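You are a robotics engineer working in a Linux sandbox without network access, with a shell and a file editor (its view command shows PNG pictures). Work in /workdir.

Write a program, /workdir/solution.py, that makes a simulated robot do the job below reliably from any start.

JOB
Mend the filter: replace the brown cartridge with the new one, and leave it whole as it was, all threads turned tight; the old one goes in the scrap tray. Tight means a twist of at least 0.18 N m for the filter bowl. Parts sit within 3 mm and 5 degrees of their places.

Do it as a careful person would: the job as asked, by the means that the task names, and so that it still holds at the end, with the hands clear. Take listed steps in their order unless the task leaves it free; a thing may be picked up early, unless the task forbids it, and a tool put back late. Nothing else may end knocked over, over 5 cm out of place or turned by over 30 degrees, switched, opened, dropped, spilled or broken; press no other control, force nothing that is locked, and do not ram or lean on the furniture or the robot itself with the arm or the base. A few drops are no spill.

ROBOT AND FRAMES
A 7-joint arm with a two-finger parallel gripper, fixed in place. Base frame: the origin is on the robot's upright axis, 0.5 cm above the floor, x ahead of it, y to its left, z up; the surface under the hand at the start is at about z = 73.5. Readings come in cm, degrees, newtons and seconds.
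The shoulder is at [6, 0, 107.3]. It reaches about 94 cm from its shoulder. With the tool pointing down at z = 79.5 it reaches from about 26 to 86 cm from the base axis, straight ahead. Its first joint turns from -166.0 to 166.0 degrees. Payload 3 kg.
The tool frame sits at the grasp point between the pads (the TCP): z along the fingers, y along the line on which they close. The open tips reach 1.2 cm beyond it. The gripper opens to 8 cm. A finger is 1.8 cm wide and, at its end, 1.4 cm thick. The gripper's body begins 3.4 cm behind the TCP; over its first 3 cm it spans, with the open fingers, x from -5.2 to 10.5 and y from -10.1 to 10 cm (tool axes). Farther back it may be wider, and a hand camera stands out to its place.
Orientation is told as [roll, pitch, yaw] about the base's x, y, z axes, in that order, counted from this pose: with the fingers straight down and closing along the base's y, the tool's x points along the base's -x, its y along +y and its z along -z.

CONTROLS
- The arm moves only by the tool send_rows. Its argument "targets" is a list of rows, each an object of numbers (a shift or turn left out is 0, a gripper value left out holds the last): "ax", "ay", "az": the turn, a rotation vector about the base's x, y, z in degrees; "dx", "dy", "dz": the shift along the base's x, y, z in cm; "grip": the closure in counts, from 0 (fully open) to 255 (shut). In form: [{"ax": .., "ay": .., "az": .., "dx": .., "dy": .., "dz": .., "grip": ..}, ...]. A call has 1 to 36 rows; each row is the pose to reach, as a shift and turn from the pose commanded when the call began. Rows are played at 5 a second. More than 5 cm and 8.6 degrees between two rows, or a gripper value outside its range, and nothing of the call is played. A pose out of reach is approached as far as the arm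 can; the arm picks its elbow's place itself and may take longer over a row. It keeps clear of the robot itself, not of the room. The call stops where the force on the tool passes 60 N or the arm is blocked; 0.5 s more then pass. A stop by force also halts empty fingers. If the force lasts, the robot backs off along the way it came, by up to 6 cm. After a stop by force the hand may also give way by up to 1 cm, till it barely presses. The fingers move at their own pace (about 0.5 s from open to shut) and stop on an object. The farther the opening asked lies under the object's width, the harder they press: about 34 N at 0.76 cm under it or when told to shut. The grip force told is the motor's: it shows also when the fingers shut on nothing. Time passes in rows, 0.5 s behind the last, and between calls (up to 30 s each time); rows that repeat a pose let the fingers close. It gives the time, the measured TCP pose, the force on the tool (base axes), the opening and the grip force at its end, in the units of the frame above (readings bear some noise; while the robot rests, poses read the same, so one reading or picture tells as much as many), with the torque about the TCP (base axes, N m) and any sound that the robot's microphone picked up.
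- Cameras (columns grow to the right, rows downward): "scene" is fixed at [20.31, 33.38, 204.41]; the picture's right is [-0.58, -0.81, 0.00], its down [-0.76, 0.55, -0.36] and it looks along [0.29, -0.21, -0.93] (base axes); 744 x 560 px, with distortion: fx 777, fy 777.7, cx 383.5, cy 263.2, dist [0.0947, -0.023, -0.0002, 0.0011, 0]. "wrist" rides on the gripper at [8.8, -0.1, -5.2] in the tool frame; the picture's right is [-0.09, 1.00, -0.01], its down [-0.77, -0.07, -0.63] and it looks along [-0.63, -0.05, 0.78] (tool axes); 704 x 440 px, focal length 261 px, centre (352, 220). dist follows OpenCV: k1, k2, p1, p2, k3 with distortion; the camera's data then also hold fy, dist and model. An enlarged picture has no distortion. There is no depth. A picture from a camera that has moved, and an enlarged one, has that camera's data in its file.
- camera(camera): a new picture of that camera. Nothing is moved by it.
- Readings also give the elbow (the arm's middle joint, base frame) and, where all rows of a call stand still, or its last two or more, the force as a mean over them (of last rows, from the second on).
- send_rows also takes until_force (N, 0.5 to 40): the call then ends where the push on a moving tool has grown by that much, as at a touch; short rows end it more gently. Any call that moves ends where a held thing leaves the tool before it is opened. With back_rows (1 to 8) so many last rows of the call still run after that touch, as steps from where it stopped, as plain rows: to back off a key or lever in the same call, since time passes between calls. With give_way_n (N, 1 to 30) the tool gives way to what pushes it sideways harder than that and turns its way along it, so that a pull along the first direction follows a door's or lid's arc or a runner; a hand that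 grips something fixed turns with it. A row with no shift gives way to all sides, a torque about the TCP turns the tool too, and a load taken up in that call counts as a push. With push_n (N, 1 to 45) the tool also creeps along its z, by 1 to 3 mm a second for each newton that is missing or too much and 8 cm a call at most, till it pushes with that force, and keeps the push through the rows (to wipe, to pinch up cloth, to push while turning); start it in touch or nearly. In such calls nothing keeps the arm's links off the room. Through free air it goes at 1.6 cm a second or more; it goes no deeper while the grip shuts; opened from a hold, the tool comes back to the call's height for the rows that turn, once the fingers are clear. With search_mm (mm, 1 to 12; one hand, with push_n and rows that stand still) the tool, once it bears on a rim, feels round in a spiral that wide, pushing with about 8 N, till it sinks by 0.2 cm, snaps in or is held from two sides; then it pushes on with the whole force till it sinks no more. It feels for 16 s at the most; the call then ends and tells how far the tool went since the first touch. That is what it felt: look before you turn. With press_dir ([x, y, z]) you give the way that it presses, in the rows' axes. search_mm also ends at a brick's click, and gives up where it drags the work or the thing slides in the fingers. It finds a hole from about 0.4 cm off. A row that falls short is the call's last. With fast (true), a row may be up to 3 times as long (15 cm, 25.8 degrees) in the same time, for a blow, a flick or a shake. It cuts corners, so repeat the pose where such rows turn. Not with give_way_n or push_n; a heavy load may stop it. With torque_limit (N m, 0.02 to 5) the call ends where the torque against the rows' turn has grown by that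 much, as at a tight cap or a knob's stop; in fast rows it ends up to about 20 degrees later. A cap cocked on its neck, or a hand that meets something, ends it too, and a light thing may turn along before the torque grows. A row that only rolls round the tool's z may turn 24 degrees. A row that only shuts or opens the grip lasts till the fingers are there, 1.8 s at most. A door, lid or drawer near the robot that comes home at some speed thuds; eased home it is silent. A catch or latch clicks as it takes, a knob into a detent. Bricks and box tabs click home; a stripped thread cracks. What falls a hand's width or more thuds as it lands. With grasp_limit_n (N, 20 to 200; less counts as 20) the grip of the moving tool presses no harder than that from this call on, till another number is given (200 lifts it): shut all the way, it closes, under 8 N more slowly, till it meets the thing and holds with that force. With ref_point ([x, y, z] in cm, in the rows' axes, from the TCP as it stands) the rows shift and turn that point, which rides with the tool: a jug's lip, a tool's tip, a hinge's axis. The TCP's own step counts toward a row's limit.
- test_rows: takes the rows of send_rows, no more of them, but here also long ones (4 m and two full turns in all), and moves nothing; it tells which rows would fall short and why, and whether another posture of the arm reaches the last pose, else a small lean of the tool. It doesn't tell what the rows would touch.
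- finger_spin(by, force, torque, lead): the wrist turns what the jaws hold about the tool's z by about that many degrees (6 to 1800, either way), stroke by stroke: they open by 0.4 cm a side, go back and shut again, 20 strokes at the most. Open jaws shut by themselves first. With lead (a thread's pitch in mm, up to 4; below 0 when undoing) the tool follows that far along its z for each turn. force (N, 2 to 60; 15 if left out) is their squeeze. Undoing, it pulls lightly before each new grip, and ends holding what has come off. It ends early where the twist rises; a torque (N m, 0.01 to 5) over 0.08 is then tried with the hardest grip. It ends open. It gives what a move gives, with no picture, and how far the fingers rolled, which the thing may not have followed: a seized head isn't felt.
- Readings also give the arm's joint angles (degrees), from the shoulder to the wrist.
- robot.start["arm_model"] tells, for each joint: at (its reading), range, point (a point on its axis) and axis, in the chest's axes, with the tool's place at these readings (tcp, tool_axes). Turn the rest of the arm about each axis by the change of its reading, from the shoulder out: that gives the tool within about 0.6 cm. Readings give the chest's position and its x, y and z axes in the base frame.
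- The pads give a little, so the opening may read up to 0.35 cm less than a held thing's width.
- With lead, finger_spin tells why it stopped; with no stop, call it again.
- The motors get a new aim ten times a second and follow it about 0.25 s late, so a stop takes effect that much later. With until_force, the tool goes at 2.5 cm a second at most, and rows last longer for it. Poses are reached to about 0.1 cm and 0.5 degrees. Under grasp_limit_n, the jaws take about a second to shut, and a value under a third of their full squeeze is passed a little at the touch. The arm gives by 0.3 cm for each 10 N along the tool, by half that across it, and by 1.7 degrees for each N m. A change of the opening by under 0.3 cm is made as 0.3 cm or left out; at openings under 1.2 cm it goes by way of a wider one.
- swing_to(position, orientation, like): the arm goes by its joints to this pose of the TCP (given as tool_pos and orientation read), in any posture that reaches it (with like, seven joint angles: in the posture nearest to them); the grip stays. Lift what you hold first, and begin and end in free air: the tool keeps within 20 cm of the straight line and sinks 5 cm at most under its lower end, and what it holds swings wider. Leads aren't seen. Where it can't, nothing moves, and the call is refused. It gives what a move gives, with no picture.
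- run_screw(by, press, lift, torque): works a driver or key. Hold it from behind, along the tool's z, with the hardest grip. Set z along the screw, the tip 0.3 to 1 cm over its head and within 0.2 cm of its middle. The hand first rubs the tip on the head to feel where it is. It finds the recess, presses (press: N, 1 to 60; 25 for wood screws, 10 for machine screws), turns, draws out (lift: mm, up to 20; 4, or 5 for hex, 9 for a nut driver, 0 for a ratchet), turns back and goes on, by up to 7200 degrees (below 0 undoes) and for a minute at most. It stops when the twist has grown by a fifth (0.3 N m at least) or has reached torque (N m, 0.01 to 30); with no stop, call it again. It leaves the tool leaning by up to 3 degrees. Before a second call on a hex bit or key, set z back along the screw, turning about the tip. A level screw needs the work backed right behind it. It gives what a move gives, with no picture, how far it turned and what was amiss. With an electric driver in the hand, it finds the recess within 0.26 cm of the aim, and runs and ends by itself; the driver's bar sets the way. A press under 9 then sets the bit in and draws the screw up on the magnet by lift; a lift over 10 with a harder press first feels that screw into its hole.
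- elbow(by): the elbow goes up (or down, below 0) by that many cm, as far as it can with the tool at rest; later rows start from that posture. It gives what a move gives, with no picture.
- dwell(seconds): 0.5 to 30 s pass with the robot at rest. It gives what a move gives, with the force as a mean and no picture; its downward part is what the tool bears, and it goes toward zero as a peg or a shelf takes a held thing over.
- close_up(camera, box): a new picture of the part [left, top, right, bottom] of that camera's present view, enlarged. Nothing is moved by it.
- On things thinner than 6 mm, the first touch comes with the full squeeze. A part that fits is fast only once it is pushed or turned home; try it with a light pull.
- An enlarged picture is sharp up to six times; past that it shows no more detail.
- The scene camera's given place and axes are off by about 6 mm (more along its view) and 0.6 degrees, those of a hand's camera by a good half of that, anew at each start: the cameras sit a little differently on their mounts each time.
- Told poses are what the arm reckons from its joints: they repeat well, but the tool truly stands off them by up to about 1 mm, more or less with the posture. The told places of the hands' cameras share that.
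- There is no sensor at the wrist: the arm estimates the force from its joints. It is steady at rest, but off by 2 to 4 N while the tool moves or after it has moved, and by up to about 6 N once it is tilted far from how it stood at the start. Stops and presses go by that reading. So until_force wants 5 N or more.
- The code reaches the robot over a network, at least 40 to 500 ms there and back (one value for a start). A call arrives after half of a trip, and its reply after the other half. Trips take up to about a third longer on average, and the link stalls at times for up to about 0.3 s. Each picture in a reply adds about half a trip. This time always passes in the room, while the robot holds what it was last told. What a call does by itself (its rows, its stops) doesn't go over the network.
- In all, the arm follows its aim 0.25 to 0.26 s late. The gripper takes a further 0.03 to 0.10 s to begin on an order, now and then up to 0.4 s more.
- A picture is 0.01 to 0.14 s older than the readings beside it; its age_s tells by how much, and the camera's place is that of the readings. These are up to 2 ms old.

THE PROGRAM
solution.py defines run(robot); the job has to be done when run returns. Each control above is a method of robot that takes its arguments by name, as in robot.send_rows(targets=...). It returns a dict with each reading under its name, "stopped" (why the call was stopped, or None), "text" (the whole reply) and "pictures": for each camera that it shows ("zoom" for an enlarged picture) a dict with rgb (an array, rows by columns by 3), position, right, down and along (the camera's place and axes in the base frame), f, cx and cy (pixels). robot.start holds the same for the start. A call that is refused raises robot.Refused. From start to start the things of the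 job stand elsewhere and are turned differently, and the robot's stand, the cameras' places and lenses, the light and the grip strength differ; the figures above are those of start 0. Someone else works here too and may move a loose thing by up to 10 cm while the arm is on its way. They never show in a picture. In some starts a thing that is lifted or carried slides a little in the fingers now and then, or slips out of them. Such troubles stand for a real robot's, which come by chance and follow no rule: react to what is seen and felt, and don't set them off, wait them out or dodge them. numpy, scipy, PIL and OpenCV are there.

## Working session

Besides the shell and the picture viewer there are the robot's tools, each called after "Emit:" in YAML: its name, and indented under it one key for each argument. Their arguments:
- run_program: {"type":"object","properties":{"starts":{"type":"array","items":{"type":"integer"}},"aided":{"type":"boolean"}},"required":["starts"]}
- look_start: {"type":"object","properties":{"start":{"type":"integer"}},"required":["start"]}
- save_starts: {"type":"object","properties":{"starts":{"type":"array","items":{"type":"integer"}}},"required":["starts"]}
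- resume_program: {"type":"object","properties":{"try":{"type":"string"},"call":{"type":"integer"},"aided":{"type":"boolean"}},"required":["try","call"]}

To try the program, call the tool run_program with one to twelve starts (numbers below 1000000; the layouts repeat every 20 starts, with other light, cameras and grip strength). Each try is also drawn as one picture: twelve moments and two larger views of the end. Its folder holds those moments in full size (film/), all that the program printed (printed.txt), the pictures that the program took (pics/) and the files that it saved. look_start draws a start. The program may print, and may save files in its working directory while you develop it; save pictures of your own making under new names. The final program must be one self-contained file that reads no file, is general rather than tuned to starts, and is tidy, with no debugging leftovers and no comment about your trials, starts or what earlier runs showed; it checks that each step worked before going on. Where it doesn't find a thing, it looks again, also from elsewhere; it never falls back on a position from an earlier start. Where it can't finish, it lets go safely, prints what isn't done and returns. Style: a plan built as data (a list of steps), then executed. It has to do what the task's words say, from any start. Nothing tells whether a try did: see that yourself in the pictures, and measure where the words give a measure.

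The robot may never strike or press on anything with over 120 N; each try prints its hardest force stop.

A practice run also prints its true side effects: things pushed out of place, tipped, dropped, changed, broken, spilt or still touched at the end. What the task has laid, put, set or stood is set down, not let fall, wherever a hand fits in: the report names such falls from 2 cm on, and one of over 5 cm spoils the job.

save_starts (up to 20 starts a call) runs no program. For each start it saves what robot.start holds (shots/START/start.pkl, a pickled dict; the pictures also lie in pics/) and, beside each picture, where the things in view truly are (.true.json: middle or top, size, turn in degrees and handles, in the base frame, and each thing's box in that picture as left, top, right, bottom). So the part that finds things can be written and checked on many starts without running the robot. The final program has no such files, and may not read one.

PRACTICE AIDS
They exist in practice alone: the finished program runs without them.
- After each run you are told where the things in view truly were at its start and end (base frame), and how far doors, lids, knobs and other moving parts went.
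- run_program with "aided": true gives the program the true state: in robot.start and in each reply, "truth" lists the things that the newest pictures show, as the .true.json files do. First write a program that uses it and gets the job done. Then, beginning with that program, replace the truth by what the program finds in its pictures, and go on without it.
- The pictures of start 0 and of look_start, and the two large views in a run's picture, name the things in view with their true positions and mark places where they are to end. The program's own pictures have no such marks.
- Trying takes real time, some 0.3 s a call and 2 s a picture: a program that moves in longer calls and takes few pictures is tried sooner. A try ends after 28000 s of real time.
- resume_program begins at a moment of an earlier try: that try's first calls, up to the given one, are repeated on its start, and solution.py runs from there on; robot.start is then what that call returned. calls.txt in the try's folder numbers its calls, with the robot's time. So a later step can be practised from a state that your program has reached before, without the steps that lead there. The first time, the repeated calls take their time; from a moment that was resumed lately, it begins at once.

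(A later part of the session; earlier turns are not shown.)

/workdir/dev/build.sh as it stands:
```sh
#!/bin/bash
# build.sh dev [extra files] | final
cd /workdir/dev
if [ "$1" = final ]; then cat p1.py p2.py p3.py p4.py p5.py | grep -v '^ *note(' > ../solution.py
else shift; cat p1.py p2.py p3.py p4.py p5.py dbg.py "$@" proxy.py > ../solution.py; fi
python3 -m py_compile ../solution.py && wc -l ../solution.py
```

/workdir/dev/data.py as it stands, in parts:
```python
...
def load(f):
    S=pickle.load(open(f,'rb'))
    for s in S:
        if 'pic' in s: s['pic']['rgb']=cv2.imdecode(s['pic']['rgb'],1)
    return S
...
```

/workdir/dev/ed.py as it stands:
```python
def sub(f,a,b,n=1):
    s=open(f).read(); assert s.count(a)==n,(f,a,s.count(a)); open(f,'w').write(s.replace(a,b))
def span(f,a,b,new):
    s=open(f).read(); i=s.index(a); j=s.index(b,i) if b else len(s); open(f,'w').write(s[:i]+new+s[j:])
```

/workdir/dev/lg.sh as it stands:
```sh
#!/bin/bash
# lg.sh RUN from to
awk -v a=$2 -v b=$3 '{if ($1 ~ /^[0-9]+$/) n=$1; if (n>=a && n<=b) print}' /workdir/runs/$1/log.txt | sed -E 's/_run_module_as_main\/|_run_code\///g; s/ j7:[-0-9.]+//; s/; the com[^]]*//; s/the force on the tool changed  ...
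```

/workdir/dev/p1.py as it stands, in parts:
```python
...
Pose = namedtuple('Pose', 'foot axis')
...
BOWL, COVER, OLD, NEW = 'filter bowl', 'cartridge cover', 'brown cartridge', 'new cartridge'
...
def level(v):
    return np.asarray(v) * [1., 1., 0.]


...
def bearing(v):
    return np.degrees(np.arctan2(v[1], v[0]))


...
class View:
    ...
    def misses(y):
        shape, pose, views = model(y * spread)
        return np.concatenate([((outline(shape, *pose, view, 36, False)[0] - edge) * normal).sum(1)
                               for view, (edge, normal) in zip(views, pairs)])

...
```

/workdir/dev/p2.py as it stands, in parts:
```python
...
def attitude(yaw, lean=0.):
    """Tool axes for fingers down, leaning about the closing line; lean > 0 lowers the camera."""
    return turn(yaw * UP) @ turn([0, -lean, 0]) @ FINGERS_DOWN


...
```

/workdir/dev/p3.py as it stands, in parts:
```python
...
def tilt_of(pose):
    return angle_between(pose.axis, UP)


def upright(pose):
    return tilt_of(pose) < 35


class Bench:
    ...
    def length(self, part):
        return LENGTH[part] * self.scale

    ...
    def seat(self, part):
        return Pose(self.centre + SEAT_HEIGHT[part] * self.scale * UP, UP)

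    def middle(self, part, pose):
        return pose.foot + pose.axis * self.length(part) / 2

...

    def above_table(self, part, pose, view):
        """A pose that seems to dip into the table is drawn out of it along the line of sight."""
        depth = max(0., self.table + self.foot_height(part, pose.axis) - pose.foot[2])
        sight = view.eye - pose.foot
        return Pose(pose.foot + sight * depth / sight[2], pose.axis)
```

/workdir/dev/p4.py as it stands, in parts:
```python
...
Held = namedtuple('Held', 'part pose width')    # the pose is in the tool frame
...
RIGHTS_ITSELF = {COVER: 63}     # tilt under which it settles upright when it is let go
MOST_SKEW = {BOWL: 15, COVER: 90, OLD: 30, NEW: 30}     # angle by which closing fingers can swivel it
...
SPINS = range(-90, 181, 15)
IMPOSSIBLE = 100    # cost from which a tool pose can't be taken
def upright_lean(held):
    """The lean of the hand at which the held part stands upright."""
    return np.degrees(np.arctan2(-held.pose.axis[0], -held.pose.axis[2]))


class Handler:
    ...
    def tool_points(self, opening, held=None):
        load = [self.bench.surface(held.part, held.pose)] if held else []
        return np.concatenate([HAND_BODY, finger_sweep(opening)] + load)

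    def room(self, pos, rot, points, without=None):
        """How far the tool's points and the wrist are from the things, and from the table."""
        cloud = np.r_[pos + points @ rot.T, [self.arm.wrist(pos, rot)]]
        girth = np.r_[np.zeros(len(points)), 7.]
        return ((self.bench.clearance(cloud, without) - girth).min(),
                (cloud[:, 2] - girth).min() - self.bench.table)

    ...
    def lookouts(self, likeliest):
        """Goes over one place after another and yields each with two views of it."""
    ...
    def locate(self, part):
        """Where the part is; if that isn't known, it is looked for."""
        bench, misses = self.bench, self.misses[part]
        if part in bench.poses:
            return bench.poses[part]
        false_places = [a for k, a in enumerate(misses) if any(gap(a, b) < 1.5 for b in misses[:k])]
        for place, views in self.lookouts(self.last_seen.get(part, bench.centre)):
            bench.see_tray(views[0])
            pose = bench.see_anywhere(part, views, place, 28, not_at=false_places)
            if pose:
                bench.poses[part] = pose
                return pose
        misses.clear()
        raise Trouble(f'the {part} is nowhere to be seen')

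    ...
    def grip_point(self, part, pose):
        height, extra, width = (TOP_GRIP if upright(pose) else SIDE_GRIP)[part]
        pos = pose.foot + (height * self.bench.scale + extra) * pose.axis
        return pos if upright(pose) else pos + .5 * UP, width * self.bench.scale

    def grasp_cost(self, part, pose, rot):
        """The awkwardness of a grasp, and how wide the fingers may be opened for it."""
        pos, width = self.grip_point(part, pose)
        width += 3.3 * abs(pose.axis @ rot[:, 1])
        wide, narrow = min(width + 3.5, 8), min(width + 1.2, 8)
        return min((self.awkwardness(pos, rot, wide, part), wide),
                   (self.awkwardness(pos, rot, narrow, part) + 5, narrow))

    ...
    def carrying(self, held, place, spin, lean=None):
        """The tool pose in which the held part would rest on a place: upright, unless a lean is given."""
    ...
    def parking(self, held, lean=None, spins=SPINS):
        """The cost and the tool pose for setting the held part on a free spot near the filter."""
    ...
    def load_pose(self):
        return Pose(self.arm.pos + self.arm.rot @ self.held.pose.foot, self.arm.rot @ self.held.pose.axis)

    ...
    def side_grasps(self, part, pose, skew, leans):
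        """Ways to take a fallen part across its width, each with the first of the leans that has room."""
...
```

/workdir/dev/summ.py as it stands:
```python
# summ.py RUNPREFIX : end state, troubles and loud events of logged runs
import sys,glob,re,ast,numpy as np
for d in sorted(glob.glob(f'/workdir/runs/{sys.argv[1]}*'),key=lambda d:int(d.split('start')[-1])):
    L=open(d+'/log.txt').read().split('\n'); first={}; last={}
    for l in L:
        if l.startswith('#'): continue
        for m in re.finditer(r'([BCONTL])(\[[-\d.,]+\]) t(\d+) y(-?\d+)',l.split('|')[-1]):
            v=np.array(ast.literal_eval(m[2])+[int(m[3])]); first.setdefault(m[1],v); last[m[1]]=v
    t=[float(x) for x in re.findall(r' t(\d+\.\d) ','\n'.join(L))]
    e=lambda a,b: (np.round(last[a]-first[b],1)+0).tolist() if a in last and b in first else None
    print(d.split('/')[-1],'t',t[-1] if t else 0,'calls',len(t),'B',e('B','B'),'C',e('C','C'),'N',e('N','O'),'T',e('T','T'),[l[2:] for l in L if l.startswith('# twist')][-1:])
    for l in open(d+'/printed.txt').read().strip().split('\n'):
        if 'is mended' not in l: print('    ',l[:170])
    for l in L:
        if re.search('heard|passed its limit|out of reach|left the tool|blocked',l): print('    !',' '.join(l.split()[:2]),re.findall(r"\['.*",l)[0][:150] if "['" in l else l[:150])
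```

View /workdir/runs/043_start58709/film.png

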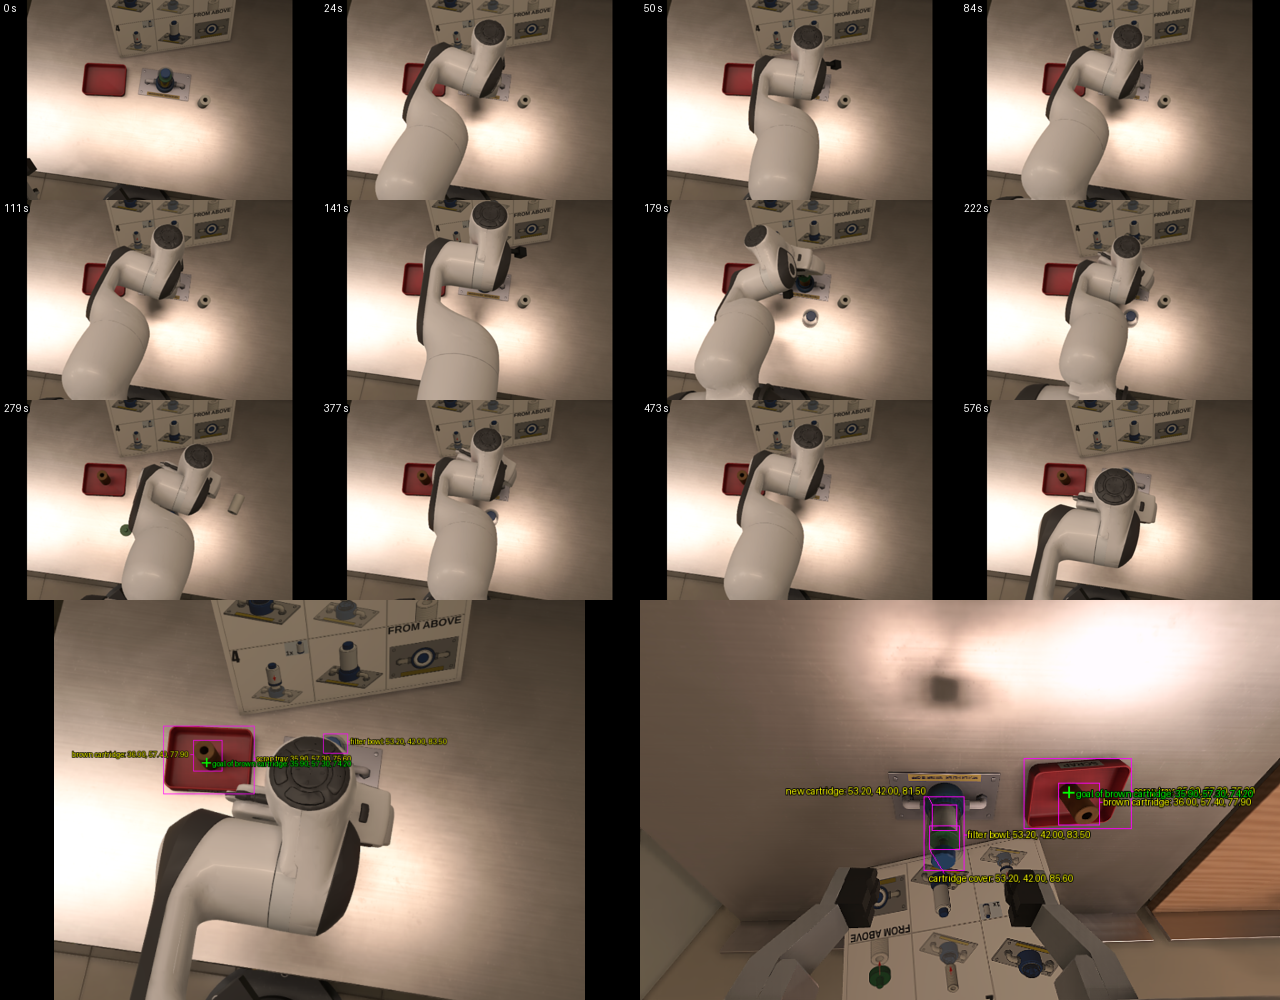

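```bash
cd /workdir && cp solution.py dev/final_042_043.py && ls runs/043_start58709/pics | grep png | tr '\n' ' '; ls shots | head -3; python3 -c "
import json,glob
f=sorted(glob.glob('/workdir/shots/9/**/*.true.json',recursive=True))[0]; print(f); print(json.dumps(json.load(open(f)))[:2500])"
```

```text
000_scene.png 000_wrist.png 001_scene.png 005_wrist.png 007_wrist.png 010_wrist.png 012_wrist.png 015_wrist.png 024_wrist.png 033_wrist.png 043_wrist.png 051_wrist.png 061_wrist.png 069_wrist.png 079_wrist.png 087_wrist.png 088_wrist.png 089_scene.png 093_wrist.png 102_wrist.png 106_wrist.png 110_wrist.png 116_wrist.png 118_wrist.png 119_wrist.png 120_scene.png 124_wrist.png 133_wrist.png 137_wrist.png 140_wrist.png 144_wrist.png 148_wrist.png 151_wrist.png 160_wrist.png 165_wrist.png 169_wrist.png 172_wrist.png 179_wrist.png 181_wrist.png 183_wrist.png 188_wrist.png 195_wrist.png 203_wrist.png 209_wrist.png 212_wrist.png 215_wrist.png 217_wrist.png 233_wrist.png 238_wrist.png 241_wrist.png 244_wrist.png 247_wrist.png 262_wrist.png 266_wrist.png 269_wrist.png 272_wrist.png 274_wrist.png 285_wrist.png 287_wrist.png 295_wrist.png 302_wrist.png 310_wrist.png 319_wrist.png 327_wrist.png 336_wrist.png 339_wrist.png 0
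1
10
/workdir/shots/9/pics/000_scene.true.json
{"time_s": 0.0, "things": [{"name": "new cartridge", "centre": [59.8, 27.1, 77.5], "size": [3.8, 3.8, 7.3], "yaw": 118.0, "tilt": 0, "foot_top_z": [73.9, 81.2], "box": [471, 275, 506, 311]}, {"name": "cartridge cover", "centre": [53.2, 42.0, 85.6], "size": [4.5, 4.5, 2.4], "yaw": -46.0, "tilt": 0, "foot_top_z": [84.3, 86.8], "box": [376, 209, 410, 238]}, {"name": "filter bowl", "centre": [53.2, 42.0, 83.5], "size": [5.6, 5.6, 11.4], "yaw": -46.0, "tilt": 0, "foot_top_z": [77.8, 89.2], "box": [372, 195, 414, 254]}, {"name": "brown cartridge", "centre": [53.2, 42.0, 81.5], "size": [3.8, 3.8, 7.3], "yaw": -46.0, "tilt": 0, "foot_top_z": [77.8, 85.1], "box": [379, 230, 406, 247]}, {"name": "scrap tray", "top": [35.9, 57.3, 74.2], "size": [15.0, 11.3], "yaw": -41.0}, {"name": "scrap tray", "centre": [35.9, 57.3, 75.6], "size": [16.0, 12.4, 3.4], "yaw": -41.0, "tilt": 0, "foot_top_z": [73.9, 77.3], "box": [177, 170, 297, 265]}]}
```

```bash
cd /workdir && cat > solution.py <<'EOF'
def run(robot):
    for t in robot.camera(camera='wrist')['truth']:
        print(t['name'], t.get('centre'), 'tilt', t.get('tilt'))
EOF
```

```text
(no output)
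```

Emit:
resume_program:
  try: "043_start58709"
  call: 298
  aided: true

```text
start 58709: the program ran to its end; ended at 576 s after 1 calls; force stops 0; side effects: none; picture: runs/044_start58709/film.png
truly, at the start (base frame, cm): new cartridge middle [59.8, 27.1, 77.5], turned 118.0 degrees; cartridge cover middle [53.2, 42.0, 85.6], turned -46.0 degrees; filter bowl middle [53.2, 42.0, 83.5], turned -46.0 degrees; brown cartridge middle [53.2, 42.0, 81.5], turned -46.0 degrees; scrap tray top [35.9, 57.3, 74.2], turned -41.0 degrees
truly, at the end (base frame, cm): new cartridge middle [53.2, 42.0, 81.5], turned -63.0 degrees; cartridge cover middle [53.2, 42.0, 85.6], turned -46.0 degrees; filter bowl middle [53.2, 42.0, 83.5], turned 22.0 degrees; brown cartridge middle [36.0, 57.4, 77.9], turned 9.0 degrees; scrap tray top [35.9, 57.3, 74.2], turned -41.0 degrees; scrap tray middle [35.9, 57.3, 75.6], turned -41.0 degrees
new cartridge [53.2, 42.0, 81.5] tilt 180
cartridge cover [53.2, 42.0, 85.6] tilt 0
filter bowl [53.2, 42.0, 83.5] tilt 0
brown cartridge [36.0, 57.4, 77.9] tilt 0
scrap tray None tilt None
scrap tray [35.9, 57.3, 75.6] tilt 0
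```

```bash
cd /workdir && cp dev/final_042_043.py solution.py && cmp solution.py runs/043_start58709/solution.py && cmp solution.py runs/042_start203/solution.py && echo restored && wc -l solution.py && grep -nE "open\(|pickle|truth|note\(|print\(" solution.py
```

```text
restored
1603 solution.py
1597:            print(f'Trying to {step.aim}: {trouble}.')
1601:            print('Not done: ' + '; '.join(left.aim for left in PLAN[number:]) + '.')
1603:    print('The filter is mended.')
```

```bash
cd /workdir && python3 - <<'EOF'
import json,glob,collections,cv2,numpy as np
c=collections.Counter()
for f in glob.glob('shots/*/pics/000_scene.true.json'):
    for t in json.load(open(f))['things']:
        if t['name']=='new cartridge': c[t['tilt']]+=1
print(c)
ims=[cv2.imread(f'runs/043_start58709/pics/{n}_wrist.png') for n in (165,169,209,212)]
cv2.imwrite('pics/ends.png',np.vstack([np.hstack(ims[:2]),np.hstack(ims[2:])]))
EOF
grep -n "last_seen\|side_grasps\|fallen_grasp\|righting(" dev/p4.py dev/p5.py
```

```text
Counter({0: 40})
dev/p4.py:31:        self.last_seen = {}
dev/p4.py:77:                self.last_seen[part], self.held = self.arm.pos, None
dev/p4.py:117:            self.last_seen[part] = self.bench.middle(part, self.bench.poses.pop(part))
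dev/p4.py:121:        self.misses[part].append(self.last_seen[part])
dev/p4.py:142:        for place, views in self.lookouts(self.last_seen.get(part, bench.centre)):
dev/p4.py:269:                cost, pose, rot, _ = self.fallen_grasp(part, pose)
dev/p4.py:271:                cost, pose, rot, lean, spins = self.righting(part, pose)
dev/p4.py:306:        grasp = min(self.fallen_grasp(part, Pose(pose.foot + shift, pose.axis))[0], IMPOSSIBLE)
dev/p4.py:384:        self.last_seen[part] = pose.foot
dev/p4.py:435:    def side_grasps(self, part, pose, skew, leans):
dev/p4.py:449:    def fallen_grasp(self, part, pose):
dev/p4.py:452:                   for lean in (0, 20, -20, 40, -40) for cost, *grasp in self.side_grasps(part, pose, skew, [lean])]
dev/p4.py:455:    def righting(self, part, pose):
dev/p4.py:461:        cost, *grasp = self.fallen_grasp(part, pose)
dev/p4.py:463:        for cost, end, rot, lean in self.side_grasps(part, pose, 0, range(54, -22, -3)):
```

View /workdir/pics/ends.png

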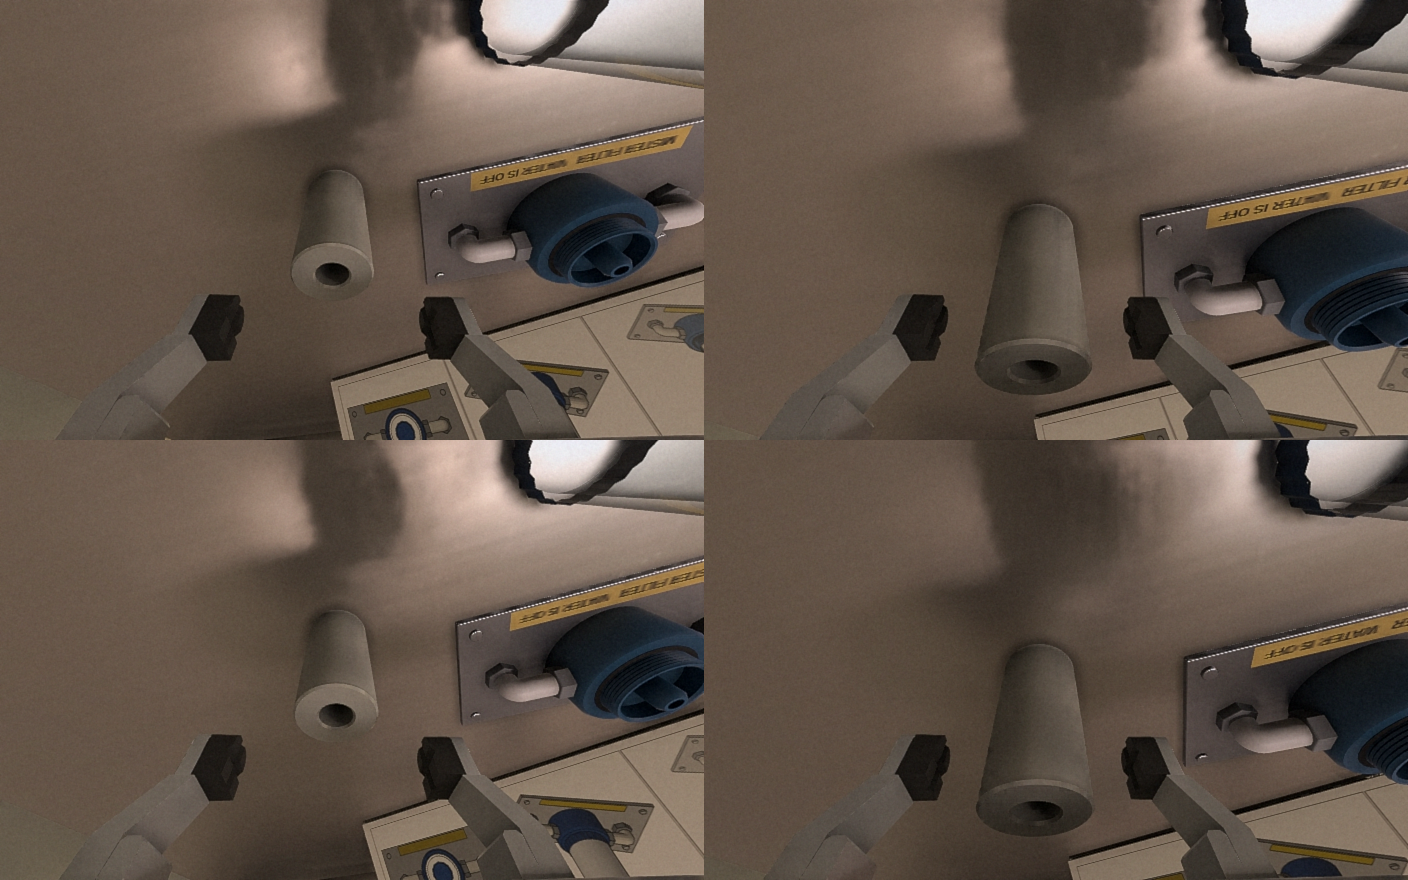

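```bash
cd /workdir/dev && mkdir -p v043 && cp p?.py v043/ && cat > /tmp/e.py <<'EOF'
from ed import *
f='p4.py'
sub(f,'self.last_seen[part], self.held = self.arm.pos, None','self.last_seen[part], self.held = self.load_pose(), None')
sub(f,'self.last_seen[part] = self.bench.middle(part, self.bench.poses.pop(part))','self.last_seen[part] = self.bench.poses.pop(part)')
sub(f,'self.misses[part].append(self.last_seen[part])','self.misses[part].append(self.bench.middle(part, self.last_seen[part]))')
sub(f,'self.last_seen[part] = pose.foot','self.last_seen[part] = pose')
sub(f,'''        for place, views in self.lookouts(self.last_seen.get(part, bench.centre)):
''','''        before = self.last_seen.get(part, bench.seat(part))
        for place, views in self.lookouts(bench.middle(part, before)):
''')
sub(f,'''                bench.poses[part] = pose
                return pose
        misses.clear()''','''                bench.poses[part] = bench.top_ahead(pose, before) if part == NEW else pose
                return bench.poses[part]
        misses.clear()''')
sub('p3.py','    def above_table(','''    def top_ahead(self, pose, before):
        """The ends of a lying cartridge look alike: its top points as before, or away from where it toppled."""
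        way = self.middle(NEW, pose) - before.foot if upright(before) else before.axis
        if tilt_of(pose) > 70 and level(way) @ pose.axis < 0:
            return Pose(pose.foot + pose.axis * self.length(NEW), -pose.axis)
        return pose

    def above_table(''')
sub(f,'cost, pose, rot, _ = self.fallen_grasp(part, pose)','cost, rot, _ = self.fallen_grasp(part, pose)')
sub(f,'cost, pose, rot, lean, spins = self.righting(part, pose)','cost, rot, lean, spins = self.righting(part, pose)')
span(f,'    def side_grasps(',None,'''    def side_grasps(self, part, pose, skew, leans):
        """Ways to take a fallen part across its width, each with the first of the leans that has room."""
        for yaw, sign in ((180, 1), (0, -1)):
            for lean in leans:
                rot = attitude(bearing(pose.axis) + yaw + skew, sign * lean)
                cost = self.grasp_cost(part, pose, rot)[0]
                if cost < (20 if lean > 0 else IMPOSSIBLE):
                    yield cost, rot, sign * lean
                    break

    def fallen_grasp(self, part, pose):
        """The cost, tool axes and lean of the handiest way to take a fallen part as it lies."""
        options = [(cost + abs(skew), *grasp) for skew in range(-MOST_SKEW[part], MOST_SKEW[part] + 1, 15)
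                   for lean in (0, 20, -20, 40, -40) for cost, *grasp in self.side_grasps(part, pose, skew, [lean])]
        return min(options, key=first, default=(np.inf, None, None))

    def righting(self, part, pose):
        """The cost and the tool axes for taking a fallen part, and the lean and spins for setting it down.

        The hand leans towards the part's top, and then the other way.  If that doesn't right
        the part, it is laid crosswise on a free spot, where the hand has more room.
        """
        cost, *grasp = self.fallen_grasp(part, pose)
        options = [(50 + cost / 4, *grasp, (-90, 90))]
        pos, width = self.grip_point(part, pose)
        for cost, rot, lean in self.side_grasps(part, pose, 0, range(54, -22, -3)):
            held = Held(part, Pose((pose.foot - pos) @ rot, pose.axis @ rot), width)
            ideal = upright_lean(held)
            for final in ideal + np.sign(lean - ideal) * np.arange(0, RIGHTS_ITSELF.get(part, 1), 2):
                if self.room(*self.carrying(held, self.bench.centre, 0, final), self.tool_points(8))[1] > .3:
                    total = cost + abs(final - ideal) / 4 + self.parking(held, final)[0]
                    options.append((total, rot, final, SPINS))
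                    break
        return min(options, key=first)
''')
EOF
PYTHONPATH=. python3 /tmp/e.py && sed 's/^SCENES=.*/SCENES=[(NEW,"fit_load",.1,30),(NEW,"fit_load",.3,30),(NEW,"fit_load",.5,20),(NEW,"fit_load",.7,12)]/' drop.py > dropn.py && ./build.sh dev dropn.py
```

```text
1703 ../solution.py
```

Emit:
run_program:
  starts: [100,101,102,104,107,109,112,116]
  aided: true

```text
start 100: the program ran to its end; ended at 616 s after 329 calls; force stops 0; side effects: none; picture: runs/045_start100/film.png
truly, at the start (base frame, cm): new cartridge middle [70.5, -9.7, 77.0], turned -154.0 degrees; cartridge cover middle [64.8, 6.4, 84.6], turned -77.0 degrees; filter bowl middle [64.8, 6.4, 82.6], turned -77.0 degrees; brown cartridge middle [64.8, 6.4, 80.7], turned -77.0 degrees; scrap tray top [57.8, 31.0, 73.9], turned -89.0 degrees; scrap tray middle [57.8, 31.0, 75.2], turned -89.0 degrees
truly, at the end (base frame, cm): new cartridge middle [64.8, 6.4, 80.7], turned 55.0 degrees; cartridge cover middle [64.8, 6.4, 84.6], turned -76.0 degrees; filter bowl middle [64.8, 6.4, 82.6], turned -155.0 degrees; brown cartridge middle [58.0, 31.1, 77.4], turned -104.0 degrees; scrap tray top [57.8, 31.0, 73.9], turned -89.0 degrees; scrap tray middle [57.8, 31.0, 75.2], turned -89.0 degrees
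SCENE ('new cartridge', 'fit_load', 0.5, 20)
Trying to put the new cartridge in: the new cartridge slipped out of the fingers.
The filter is mended.

start 101: the program ran to its end; ended at 634 s after 327 calls; force stops 0; side effects: none; picture: runs/045_start101/film.png
truly, at the start (base frame, cm): new cartridge middle [49.5, -44.3, 78.1], turned -69.0 degrees; cartridge cover middle [58.4, -24.1, 86.2], turned -104.0 degrees; filter bowl middle [58.4, -24.1, 84.2], turned -104.0 degrees; brown cartridge middle [58.4, -24.1, 82.1], turned -104.0 degrees; scrap tray top [61.7, 0.4, 74.8], turned -117.0 degrees
truly, at the end (base frame, cm): new cartridge middle [58.4, -24.2, 82.1], turned -152.0 degrees; cartridge cover middle [58.4, -24.1, 86.2], turned -98.0 degrees; filter bowl middle [58.4, -24.1, 84.2], turned -58.0 degrees; brown cartridge middle [62.1, 0.5, 78.5], turned -69.0 degrees; scrap tray top [61.7, 0.4, 74.8], turned -117.0 degrees; scrap tray middle [61.7, 0.4, 76.2], turned -117.0 degrees
SCENE ('new cartridge', 'fit_load', 0.1, 30)
Trying to put the new cartridge in: the new cartridge slipped out of the fingers.
The filter is mended.

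start 102: the program ran to its end; ended at 554 s after 314 calls; force stops 0; side effects: none; picture: runs/045_start102/film.png
truly, at the start (base frame, cm): new cartridge middle [67.5, 19.5, 78.2], turned -11.0 degrees; cartridge cover middle [60.3, 43.8, 85.8], turned -50.0 degrees; filter bowl middle [60.3, 43.8, 83.9], turned -50.0 degrees; brown cartridge middle [60.3, 43.8, 81.9], turned -50.0 degrees; scrap tray top [43.0, 61.1, 75.1], turned -59.0 degrees
truly, at the end (base frame, cm): new cartridge middle [60.3, 43.8, 81.9], turned -96.0 degrees; cartridge cover middle [60.4, 43.8, 85.8], turned -48.0 degrees; filter bowl middle [60.3, 43.8, 83.9], turned -112.0 degrees; brown cartridge middle [42.9, 61.2, 78.6], turned -20.0 degrees; scrap tray top [43.0, 61.1, 75.1], turned -59.0 degrees; scrap tray middle [43.0, 61.1, 76.5], turned -59.0 degrees; leaflet middle [77.5, 59.2, 87.0], turned -51.0 degrees
SCENE ('new cartridge', 'fit_load', 0.1, 30)
Trying to put the new cartridge in: the new cartridge slipped out of the fingers.
The filter is mended.

start 104: the program ran to its end; ended at 800 s after 392 calls; force stops 0; side effects: none; picture: runs/045_start104/film.png
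truly, at the start (base frame, cm): new cartridge middle [74.0, 31.4, 77.7], turned 158.0 degrees; cartridge cover middle [62.8, 30.8, 86.0], turned -58.0 degrees; filter bowl middle [62.8, 30.8, 83.8], turned -58.0 degrees; brown cartridge middle [62.8, 30.8, 81.7], turned -58.0 degrees; scrap tray top [51.8, 51.1, 74.3], turned -56.0 degrees
truly, at the end (base frame, cm): new cartridge middle [62.8, 30.8, 81.7], turned -151.0 degrees; cartridge cover middle [62.8, 30.8, 86.0], turned -56.0 degrees; filter bowl middle [62.8, 30.8, 83.8], turned 16.0 degrees; brown cartridge middle [51.9, 51.3, 78.1], turned -33.0 degrees; scrap tray top [51.8, 51.1, 74.3], turned -56.0 degrees; scrap tray middle [51.8, 51.1, 75.7], turned -56.0 degrees
SCENE ('new cartridge', 'fit_load', 0.5, 20)
Trying to put the new cartridge in: the new cartridge slipped out of the fingers.
Trying to put the new cartridge in: the hand has no room or reach to take the new cartridge.
Trying to put the new cartridge in: the hand has no room or reach to take the new cartridge.
Trying to put the new cartridge in: the hand has no room or reach to take the new cartridge.
Trying to put the new cartridge in: the new cartridge is nowhere to be seen.
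The filter is mended.

start 107: the program ran to its end; ended at 599 s after 322 calls; force stops 0; side effects: none; picture: runs/045_start107/film.png
truly, at the start (base frame, cm): new cartridge middle [74.3, -1.4, 78.1], turned -101.0 degrees; cartridge cover middle [62.6, -3.6, 85.9], turned -90.0 degrees; filter bowl middle [62.6, -3.6, 83.9], turned -90.0 degrees; brown cartridge middle [62.6, -3.6, 81.9], turned -90.0 degrees; scrap tray top [63.4, 21.7, 74.9], turned -109.0 degrees
truly, at the end (base frame, cm): new cartridge middle [62.6, -3.6, 81.9], turned 11.0 degrees; cartridge cover middle [62.5, -3.6, 85.9], turned -84.0 degrees; filter bowl middle [62.6, -3.6, 83.9], turned -18.0 degrees; brown cartridge middle [63.6, 21.8, 78.5], turned -49.0 degrees; scrap tray top [63.4, 21.7, 74.9], turned -109.0 degrees; scrap tray middle [63.4, 21.7, 76.3], turned -109.0 degrees
SCENE ('new cartridge', 'fit_load', 0.1, 30)
Trying to put the new cartridge in: the new cartridge slipped out of the fingers.
The filter is mended.

start 109: the program ran to its end; ended at 693 s after 360 calls; force stops 0; side effects: none; picture: runs/045_start109/film.png
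truly, at the start (base frame, cm): new cartridge middle [59.8, 27.1, 77.5], turned 118.0 degrees; cartridge cover middle [53.2, 42.0, 85.6], turned -46.0 degrees; filter bowl middle [53.2, 42.0, 83.5], turned -46.0 degrees; brown cartridge middle [53.2, 42.0, 81.5], turned -46.0 degrees; scrap tray top [35.9, 57.3, 74.2], turned -41.0 degrees
truly, at the end (base frame, cm): new cartridge middle [53.2, 42.0, 81.5], turned 36.0 degrees; cartridge cover middle [53.2, 42.0, 85.6], turned -46.0 degrees; filter bowl middle [53.2, 42.0, 83.5], turned 179.0 degrees; brown cartridge middle [36.0, 57.6, 77.9], turned 2.0 degrees; scrap tray top [35.9, 57.3, 74.2], turned -41.0 degrees; scrap tray middle [35.9, 57.3, 75.6], turned -41.0 degrees
SCENE ('new cartridge', 'fit_load', 0.1, 30)
Trying to unscrew the bowl and stand it aside: the filter bowl slipped out of the fingers.
Trying to put the brown cartridge in the scrap tray: the brown cartridge slipped out of the fingers.
Trying to put the new cartridge in: the new cartridge slipped out of the fingers.
The filter is mended.

start 112: the program ran to its end; ended at 568 s after 319 calls; force stops 0; side effects: none; picture: runs/045_start112/film.png
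truly, at the start (base frame, cm): new cartridge middle [69.9, 39.2, 77.2], turned -1.0 degrees; cartridge cover middle [54.7, 54.2, 85.7], turned -42.0 degrees; filter bowl middle [54.7, 54.2, 83.5], turned -42.0 degrees; brown cartridge middle [54.7, 54.2, 81.4], turned -42.0 degrees; scrap tray top [36.3, 71.2, 73.8], turned -48.0 degrees
truly, at the end (base frame, cm): new cartridge middle [54.7, 54.3, 81.4], turned -118.0 degrees; cartridge cover middle [54.7, 54.2, 85.7], turned -52.0 degrees; filter bowl middle [54.7, 54.2, 83.5], turned -86.0 degrees; brown cartridge middle [36.4, 71.3, 77.6], turned -23.0 degrees; scrap tray top [36.3, 71.2, 73.8], turned -48.0 degrees; scrap tray middle [36.3, 71.2, 75.1], turned -48.0 degrees
SCENE ('new cartridge', 'fit_load', 0.1, 30)
Trying to put the new cartridge in: the new cartridge slipped out of the fingers.
Trying to put the bowl back on: the filter bowl slipped out of the fingers.
The filter is mended.

start 116: the program ran to its end; ended at 583 s after 343 calls; force stops 1, the hardest at 60 N; side effects: none; picture: runs/045_start116/film.png
truly, at the start (base frame, cm): new cartridge middle [63.1, 32.5, 77.4], turned 30.0 degrees; cartridge cover middle [53.3, 49.9, 85.4], turned -31.0 degrees; filter bowl middle [53.3, 49.9, 83.4], turned -31.0 degrees; brown cartridge middle [53.3, 49.9, 81.3], turned -31.0 degrees; scrap tray top [32.3, 61.3, 74.1], turned -46.0 degrees; scrap tray middle [32.3, 61.3, 75.4], turned -46.0 degrees
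truly, at the end (base frame, cm): new cartridge middle [53.3, 49.9, 81.3], turned -104.0 degrees; cartridge cover middle [53.3, 49.9, 85.4], turned -29.0 degrees; filter bowl middle [53.3, 49.9, 83.4], turned -16.0 degrees; brown cartridge middle [32.2, 61.2, 77.8], turned 9.0 degrees; scrap tray top [32.3, 61.3, 74.1], turned -46.0 degrees; scrap tray middle [32.3, 61.3, 75.4], turned -46.0 degrees; leaflet middle [69.8, 58.9, 87.1], turned -32.0 degrees
SCENE ('new cartridge', 'fit_load', 0.5, 20)
Trying to put the new cartridge in: the new cartridge slipped out of the fingers.
The filter is mended.
```

```bash
cd /workdir && python3 dev/summ.py 045 | grep -v Trying | cut -c1-230; n=$(grep "passed its limit" runs/045_start116/log.txt | head -1 | cut -d' ' -f1); dev/lg.sh 045_start116 $((n-26)) $((n+8))
```

```text
045_start100 t 616.3 calls 331 B [0.0, 0.0, 0.0, 0.0] C [0.0, 0.0, 0.0, 0.0] N [0.0, 0.0, 0.0, 0.0] T [0.0, 0.0, 0.0, 0.0] ['twist 1.27 -0.06 ']
     SCENE ('new cartridge', 'fit_load', 0.5, 20)
045_start101 t 634.1 calls 332 B [0.0, 0.0, 0.0, 0.0] C [0.0, 0.0, 0.0, 0.0] N [0.0, -0.1, 0.0, 0.0] T [0.0, 0.0, 0.0, 0.0] ['twist 0.94 0.05 ']
     SCENE ('new cartridge', 'fit_load', 0.1, 30)
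    ! 185 pick_up/set_down/shake_off ['out of reach, approached as far as the arm can: row 4 (row 4: the arm is stretch'] | 
    ! 189 pick_up/set_down/shake_off ['out of reach, approached as far as the arm can: row 4 (row 4: the arm is stretch'] | 
    ! 193 pick_up/set_down/shake_off ['out of reach, approached as far as the arm can: row 4 (row 4: the arm is stretch'] | 
045_start102 t 554.1 calls 319 B [0.0, 0.0, 0.0, 0.0] C [0.1, 0.0, 0.0, 0.0] N [0.0, 0.0, 0.0, 0.0] T [0.0, 0.0, 0.0, 0.0] ['twist 0.86 0.03 ']
     SCENE ('new cartridge', 'fit_load', 0.1, 30)
045_start104 t 799.5 calls 395 B [0.0, 0.0, 0.0, 0.0] C [0.0, 0.0, 0.0, 0.0] N [0.0, 0.0, 0.0, 0.0] T [0.0, 0.0, 0.0, 0.0] ['twist 0.76 -0.03 ']
     SCENE ('new cartridge', 'fit_load', 0.5, 20)
045_start107 t 599.0 calls 327 B [0.0, 0.0, 0.0, 0.0] C [-0.1, 0.0, 0.0, 0.0] N [0.0, 0.0, 0.0, 0.0] T [0.0, 0.0, 0.0, 0.0] ['twist 0.79 0.2 ']
     SCENE ('new cartridge', 'fit_load', 0.1, 30)
045_start109 t 693.1 calls 364 B [0.0, 0.0, 0.0, 0.0] C [0.0, 0.0, 0.0, 0.0] N [0.0, 0.0, 0.0, 0.0] T [0.0, 0.0, 0.0, 0.0] ['twist 0.71 0.06 ']
     SCENE ('new cartridge', 'fit_load', 0.1, 30)
    ! 68 remove_bowl/lift_off/rise ['heard: thud', 'stopped in row 10: the held thing left the tool; the commanded pose is now the m'] | B[53.2,42.0,84.4] t0 y108 O[53.2,42.0,81.5] t0 y
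    ! 143 scrap_old/lift_off/rise ['stopped in row 4: the held thing left the tool; the commanded pose is now the me'] | O[53.2,42.0,81.5] t0 y-54
045_start112 t 567.6 calls 322 B [0.0, 0.0, 0.0, 0.0] C [0.0, 0.0, 0.0, 0.0] N [0.0, 0.1, 0.0, 0.0] T [0.0, 0.0, 0.0, 0.0] ['twist 0.84 0.02 ']
     SCENE ('new cartridge', 'fit_load', 0.1, 30)
    ! 234 fit_load/lift_off/rise ['stopped in row 2: the held thing left the tool; the commanded pose is now the me'] | B[49.7,39.2,79.3] t0 y-153
045_start116 t 583.0 calls 348 B [0.0, 0.0, 0.0, 0.0] C [0.0, 0.0, 0.0, 0.0] N [0.0, 0.0, 0.0, 0.0] T [0.0, 0.0, 0.0, 0.0] ['twist 0.98 -0.09 ']
     SCENE ('new cartridge', 'fit_load', 0.5, 20)
    ! 172 pick_up/grasp/grip ['stopped in row 1: the force on the tool passed its limit at 60 N (the readings a'] | N[55.6,36.4,75.6] t90 y-33
146 install/pick_up/grasp  n=1 t247.2 [63.16,32.45,83.72] [0.0,-0.1,29.8] F[-1.2,0.4,-0.1] Tz-0.04 w7.33 g0.1 | 
147 install/pick_up/grasp  until=8 n=4 t249.4 [63.13,32.47,79.74] [0.0,-0.1,29.8] F[0.0,0.8,1.2] Tz-0.07 w7.33 g0.0 | 
148 grasp/see_again/hand wrist | 
# near N 0.83 P([63.12, 32.45, 73.86] t0.0 b0) err [0.02,-0.05,0.11] tt0
149 pick_up/grasp/grip  grasp=30 n=1 t251.6 [63.12,32.47,79.76] [0.0,-0.1,29.8] F[0.0,1.0,0.9] Tz-0.07 w3.83 g29.2 | 
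150 fit_load/lift_off/rise  until=20 grasp=30 n=2 t253.0 [63.09,32.45,81.31] [0.0,-0.2,29.8] F[-0.8,0.2,0.9] Tz-0.22 w3.83 g29.8 | N[63.1,32.5,79.0] t0 y30
151 fit_load/look_at_load/hand wrist | 
# load N 0.86 P([63.12, 32.49, 75.41] t0.1 b-150) err [0.02,-0.01,0.06] tt0
152 install/fit_load/travel  n=10 t255.9 [58.98,41.48,84.75] [0.0,0.1,23.5] F[0.9,0.9,0.5] Tz-0.07 w3.83 g29.7 | N[59.0,41.5,82.4] t0 y24
153 install/fit_load/travel  n=3 t257.2 [58.9,41.47,84.73] [20.3,-1.6,23.2] F[-1.8,0.4,2.5] Tz-0.13 w3.83 g29.1 | N[58.7,42.3,82.5] t21 y24
154 install/fit_load/travel  n=1 t258.5 [58.36,42.42,84.74] [20.3,-1.6,23.2] F[-2.8,0.6,1.0] Tz-0.13 w7.99 g0.0 | N[55.2,36.5,75.7] t90 y-25
155 install/fit_load/travel  n=3 t259.9 [58.37,42.4,88.75] [0.3,-0.1,23.4] F[-0.8,-0.5,0.1] Tz-0.02 w7.99 g0.0 | 
156 fit_load/travel/grip  grasp=30 n=1 t263.3 [58.38,42.39,88.73] [0.3,-0.1,23.4] F[-0.7,-0.6,0.2] Tz-0.03 w0.0 g0.1 | 
157 travel/check/wait dwell secon=2 t265.9 [58.38,42.39,88.73] [0.3,-0.1,23.4] F[-0.7,-0.7,0.2] Tz-0.04 w0.0 g0.0 | 
158 make_safe/grip  grasp=30 n=1 t267.0 [58.38,42.39,88.73] [0.3,-0.1,23.4] F[-0.7,-0.7,0.2] Tz-0.01 w1.49 g0.1 | 
159 make_safe/rise  until=15 n=2 t269.2 [58.36,42.42,92.76] [0.3,-0.1,23.3] F[-0.7,0.2,0.5] Tz-0.1 w1.49 g0.1 | 
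160 take_stock/withdraw/travel  n=10 t271.8 [42.26,38.3,103.95] [0.3,0.0,46.8] F[-0.3,1.0,0.7] Tz-0.05 w1.49 g0.0 | 
161 take_stock/hand wrist | 
# near B 0.6 P([45.94, 37.47, 73.82] t0.0 b0) err [0.14,0.07,0.12] tt0
# near C 0.66 P([33.34, 42.45, 73.72] t0.0 b0) err [0.14,0.05,-0.08] tt0
# near O 0.59 P([32.29, 61.4, 74.16] t0.0 b0) err [0.09,0.2,0.01] tt0
162 locate/lookouts/travel  n=4 t273.5 [43.08,34.88,103.97] [0.3,0.0,43.6] F[-2.1,-0.2,-0.1] Tz-0.1 w1.49 g0.0 | 
163 locate/lookouts/hand wrist | 
164 locate/lookouts/travel  n=6 t275.5 [48.88,29.77,103.96] [0.1,-0.2,35.3] F[-0.3,0.5,1.2] Tz-0.08 w1.49 g0.0 | 
165 locate/lookouts/hand wrist | 
# anywhere N [0.0,0.31,0.78] P([53.86, 33.37, 75.38] t86.6 b65) err [0.2,0.17,-0.11] tt90
# pick N 56.65 P([56.7, 39.88, 76.24] t93.4 b-114) err [-0.04,0.08,0.33] tt90
166 pick_up/grasp/grip  grasp=30 n=1 t282.4 [48.86,29.8,103.96] [0.1,-0.2,34.8] F[0.2,0.2,1.0] Tz-0.09 w7.99 g0.2 | 
167 pick_up/grasp/travel  n=13 t285.8 [54.23,34.57,87.96] [0.3,39.9,50.5] F[0.4,1.9,-1.0] Tz-0.08 w7.99 g0.1 | 
168 pick_up/grasp/travel  until=15 n=3 t289.6 [54.18,34.57,80.42] [0.3,40.0,50.5] F[-1.4,1.3,-0.1] Tz0.02 w7.99 g0.0 | 
169 grasp/see_again/hand wrist | 
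# near N 0.83 P([56.87, 39.84, 75.92] t92.0 b-115) err [0.12,0.04,0.09] tt90
170 install/pick_up/grasp  n=1 t290.7 [54.36,34.47,80.18] [0.3,40.0,50.5] F[-1.3,1.1,-1.0] Tz-0.01 w7.99 g0.0 | 
171 install/pick_up/grasp  until=8 n=4 t292.9 [54.41,34.53,76.27] [0.3,39.9,50.5] F[-0.5,1.8,2.0] Tz-0.04 w7.99 g0.0 | N[55.0,36.6,75.6] t90 y-25
172 pick_up/grasp/grip  grasp=30 n=1 t294.9 [54.39,34.56,76.41] [-0.1,39.2,49.7] F[1.5,2.9,2.8] Tz-0.18 w3.83 g28.3 ['stopped in row 1: the force on the tool passed its limit at 60 N (the readings a'] | N[55.6,36.4,75.6] t90 y-33
173 install/pick_up  n=1 t295.8 [54.3,34.45,78.17] [0.0,40.0,49.8] F[-0.5,0.6,-1.0] Tz-0.08 w3.66 g31.1 | N[55.7,36.0,77.4] t89 y-41
174 pick_up/set_down/travel  n=13 t299.0 [57.06,34.33,79.82] [0.4,23.6,-4.4] F[-0.6,0.2,1.2] Tz-0.13 w3.66 g31.0 | N[59.3,34.1,79.6] t106 y-111
175 pick_up/set_down/travel  until=15 n=13 t302.3 [59.78,34.1,78.45] [0.2,40.7,-59.2] F[-3.4,1.2,2.2] Tz-0.26 w3.63 g30.4 | N[60.8,32.3,77.4] t85 y-145
176 install/pick_up/set_down  n=1 t303.1 [59.78,34.11,78.47] [0.2,40.7,-59.2] F[-3.4,1.2,2.2] Tz-0.28 w3.63 g30.2 | 
177 pick_up/set_down/lower  until=6 n=17 t305.7 [59.77,34.07,76.9] [0.2,40.7,-59.2] F[-4.1,-0.3,1.9] Tz-0.36 w3.63 g30.3 ['stopped in row 10: touch; the co'] | N[60.8,32.3,75.9] t85 y-145
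178 set_down/let_go/rise  n=1 t306.5 [59.77,34.08,76.9] [0.2,40.7,-59.2] F[-4.0,-0.3,1.7] Tz-0.34 w3.63 g30.4 | 
179 set_down/let_go/grip  grasp=30 n=2 t307.8 [59.77,34.08,76.9] [0.2,40.7,-59.2] F[-3.9,-0.2,1.6] Tz-0.33 w4.65 g0.1 | N[60.8,32.4,75.7] t90 y-150
180 set_down/let_go/rise  n=1 t308.6 [59.76,34.06,77.19] [0.2,40.7,-59.2] F[-4.2,-0.4,3.7] Tz-0.43 w4.65 g0.1 | 
```

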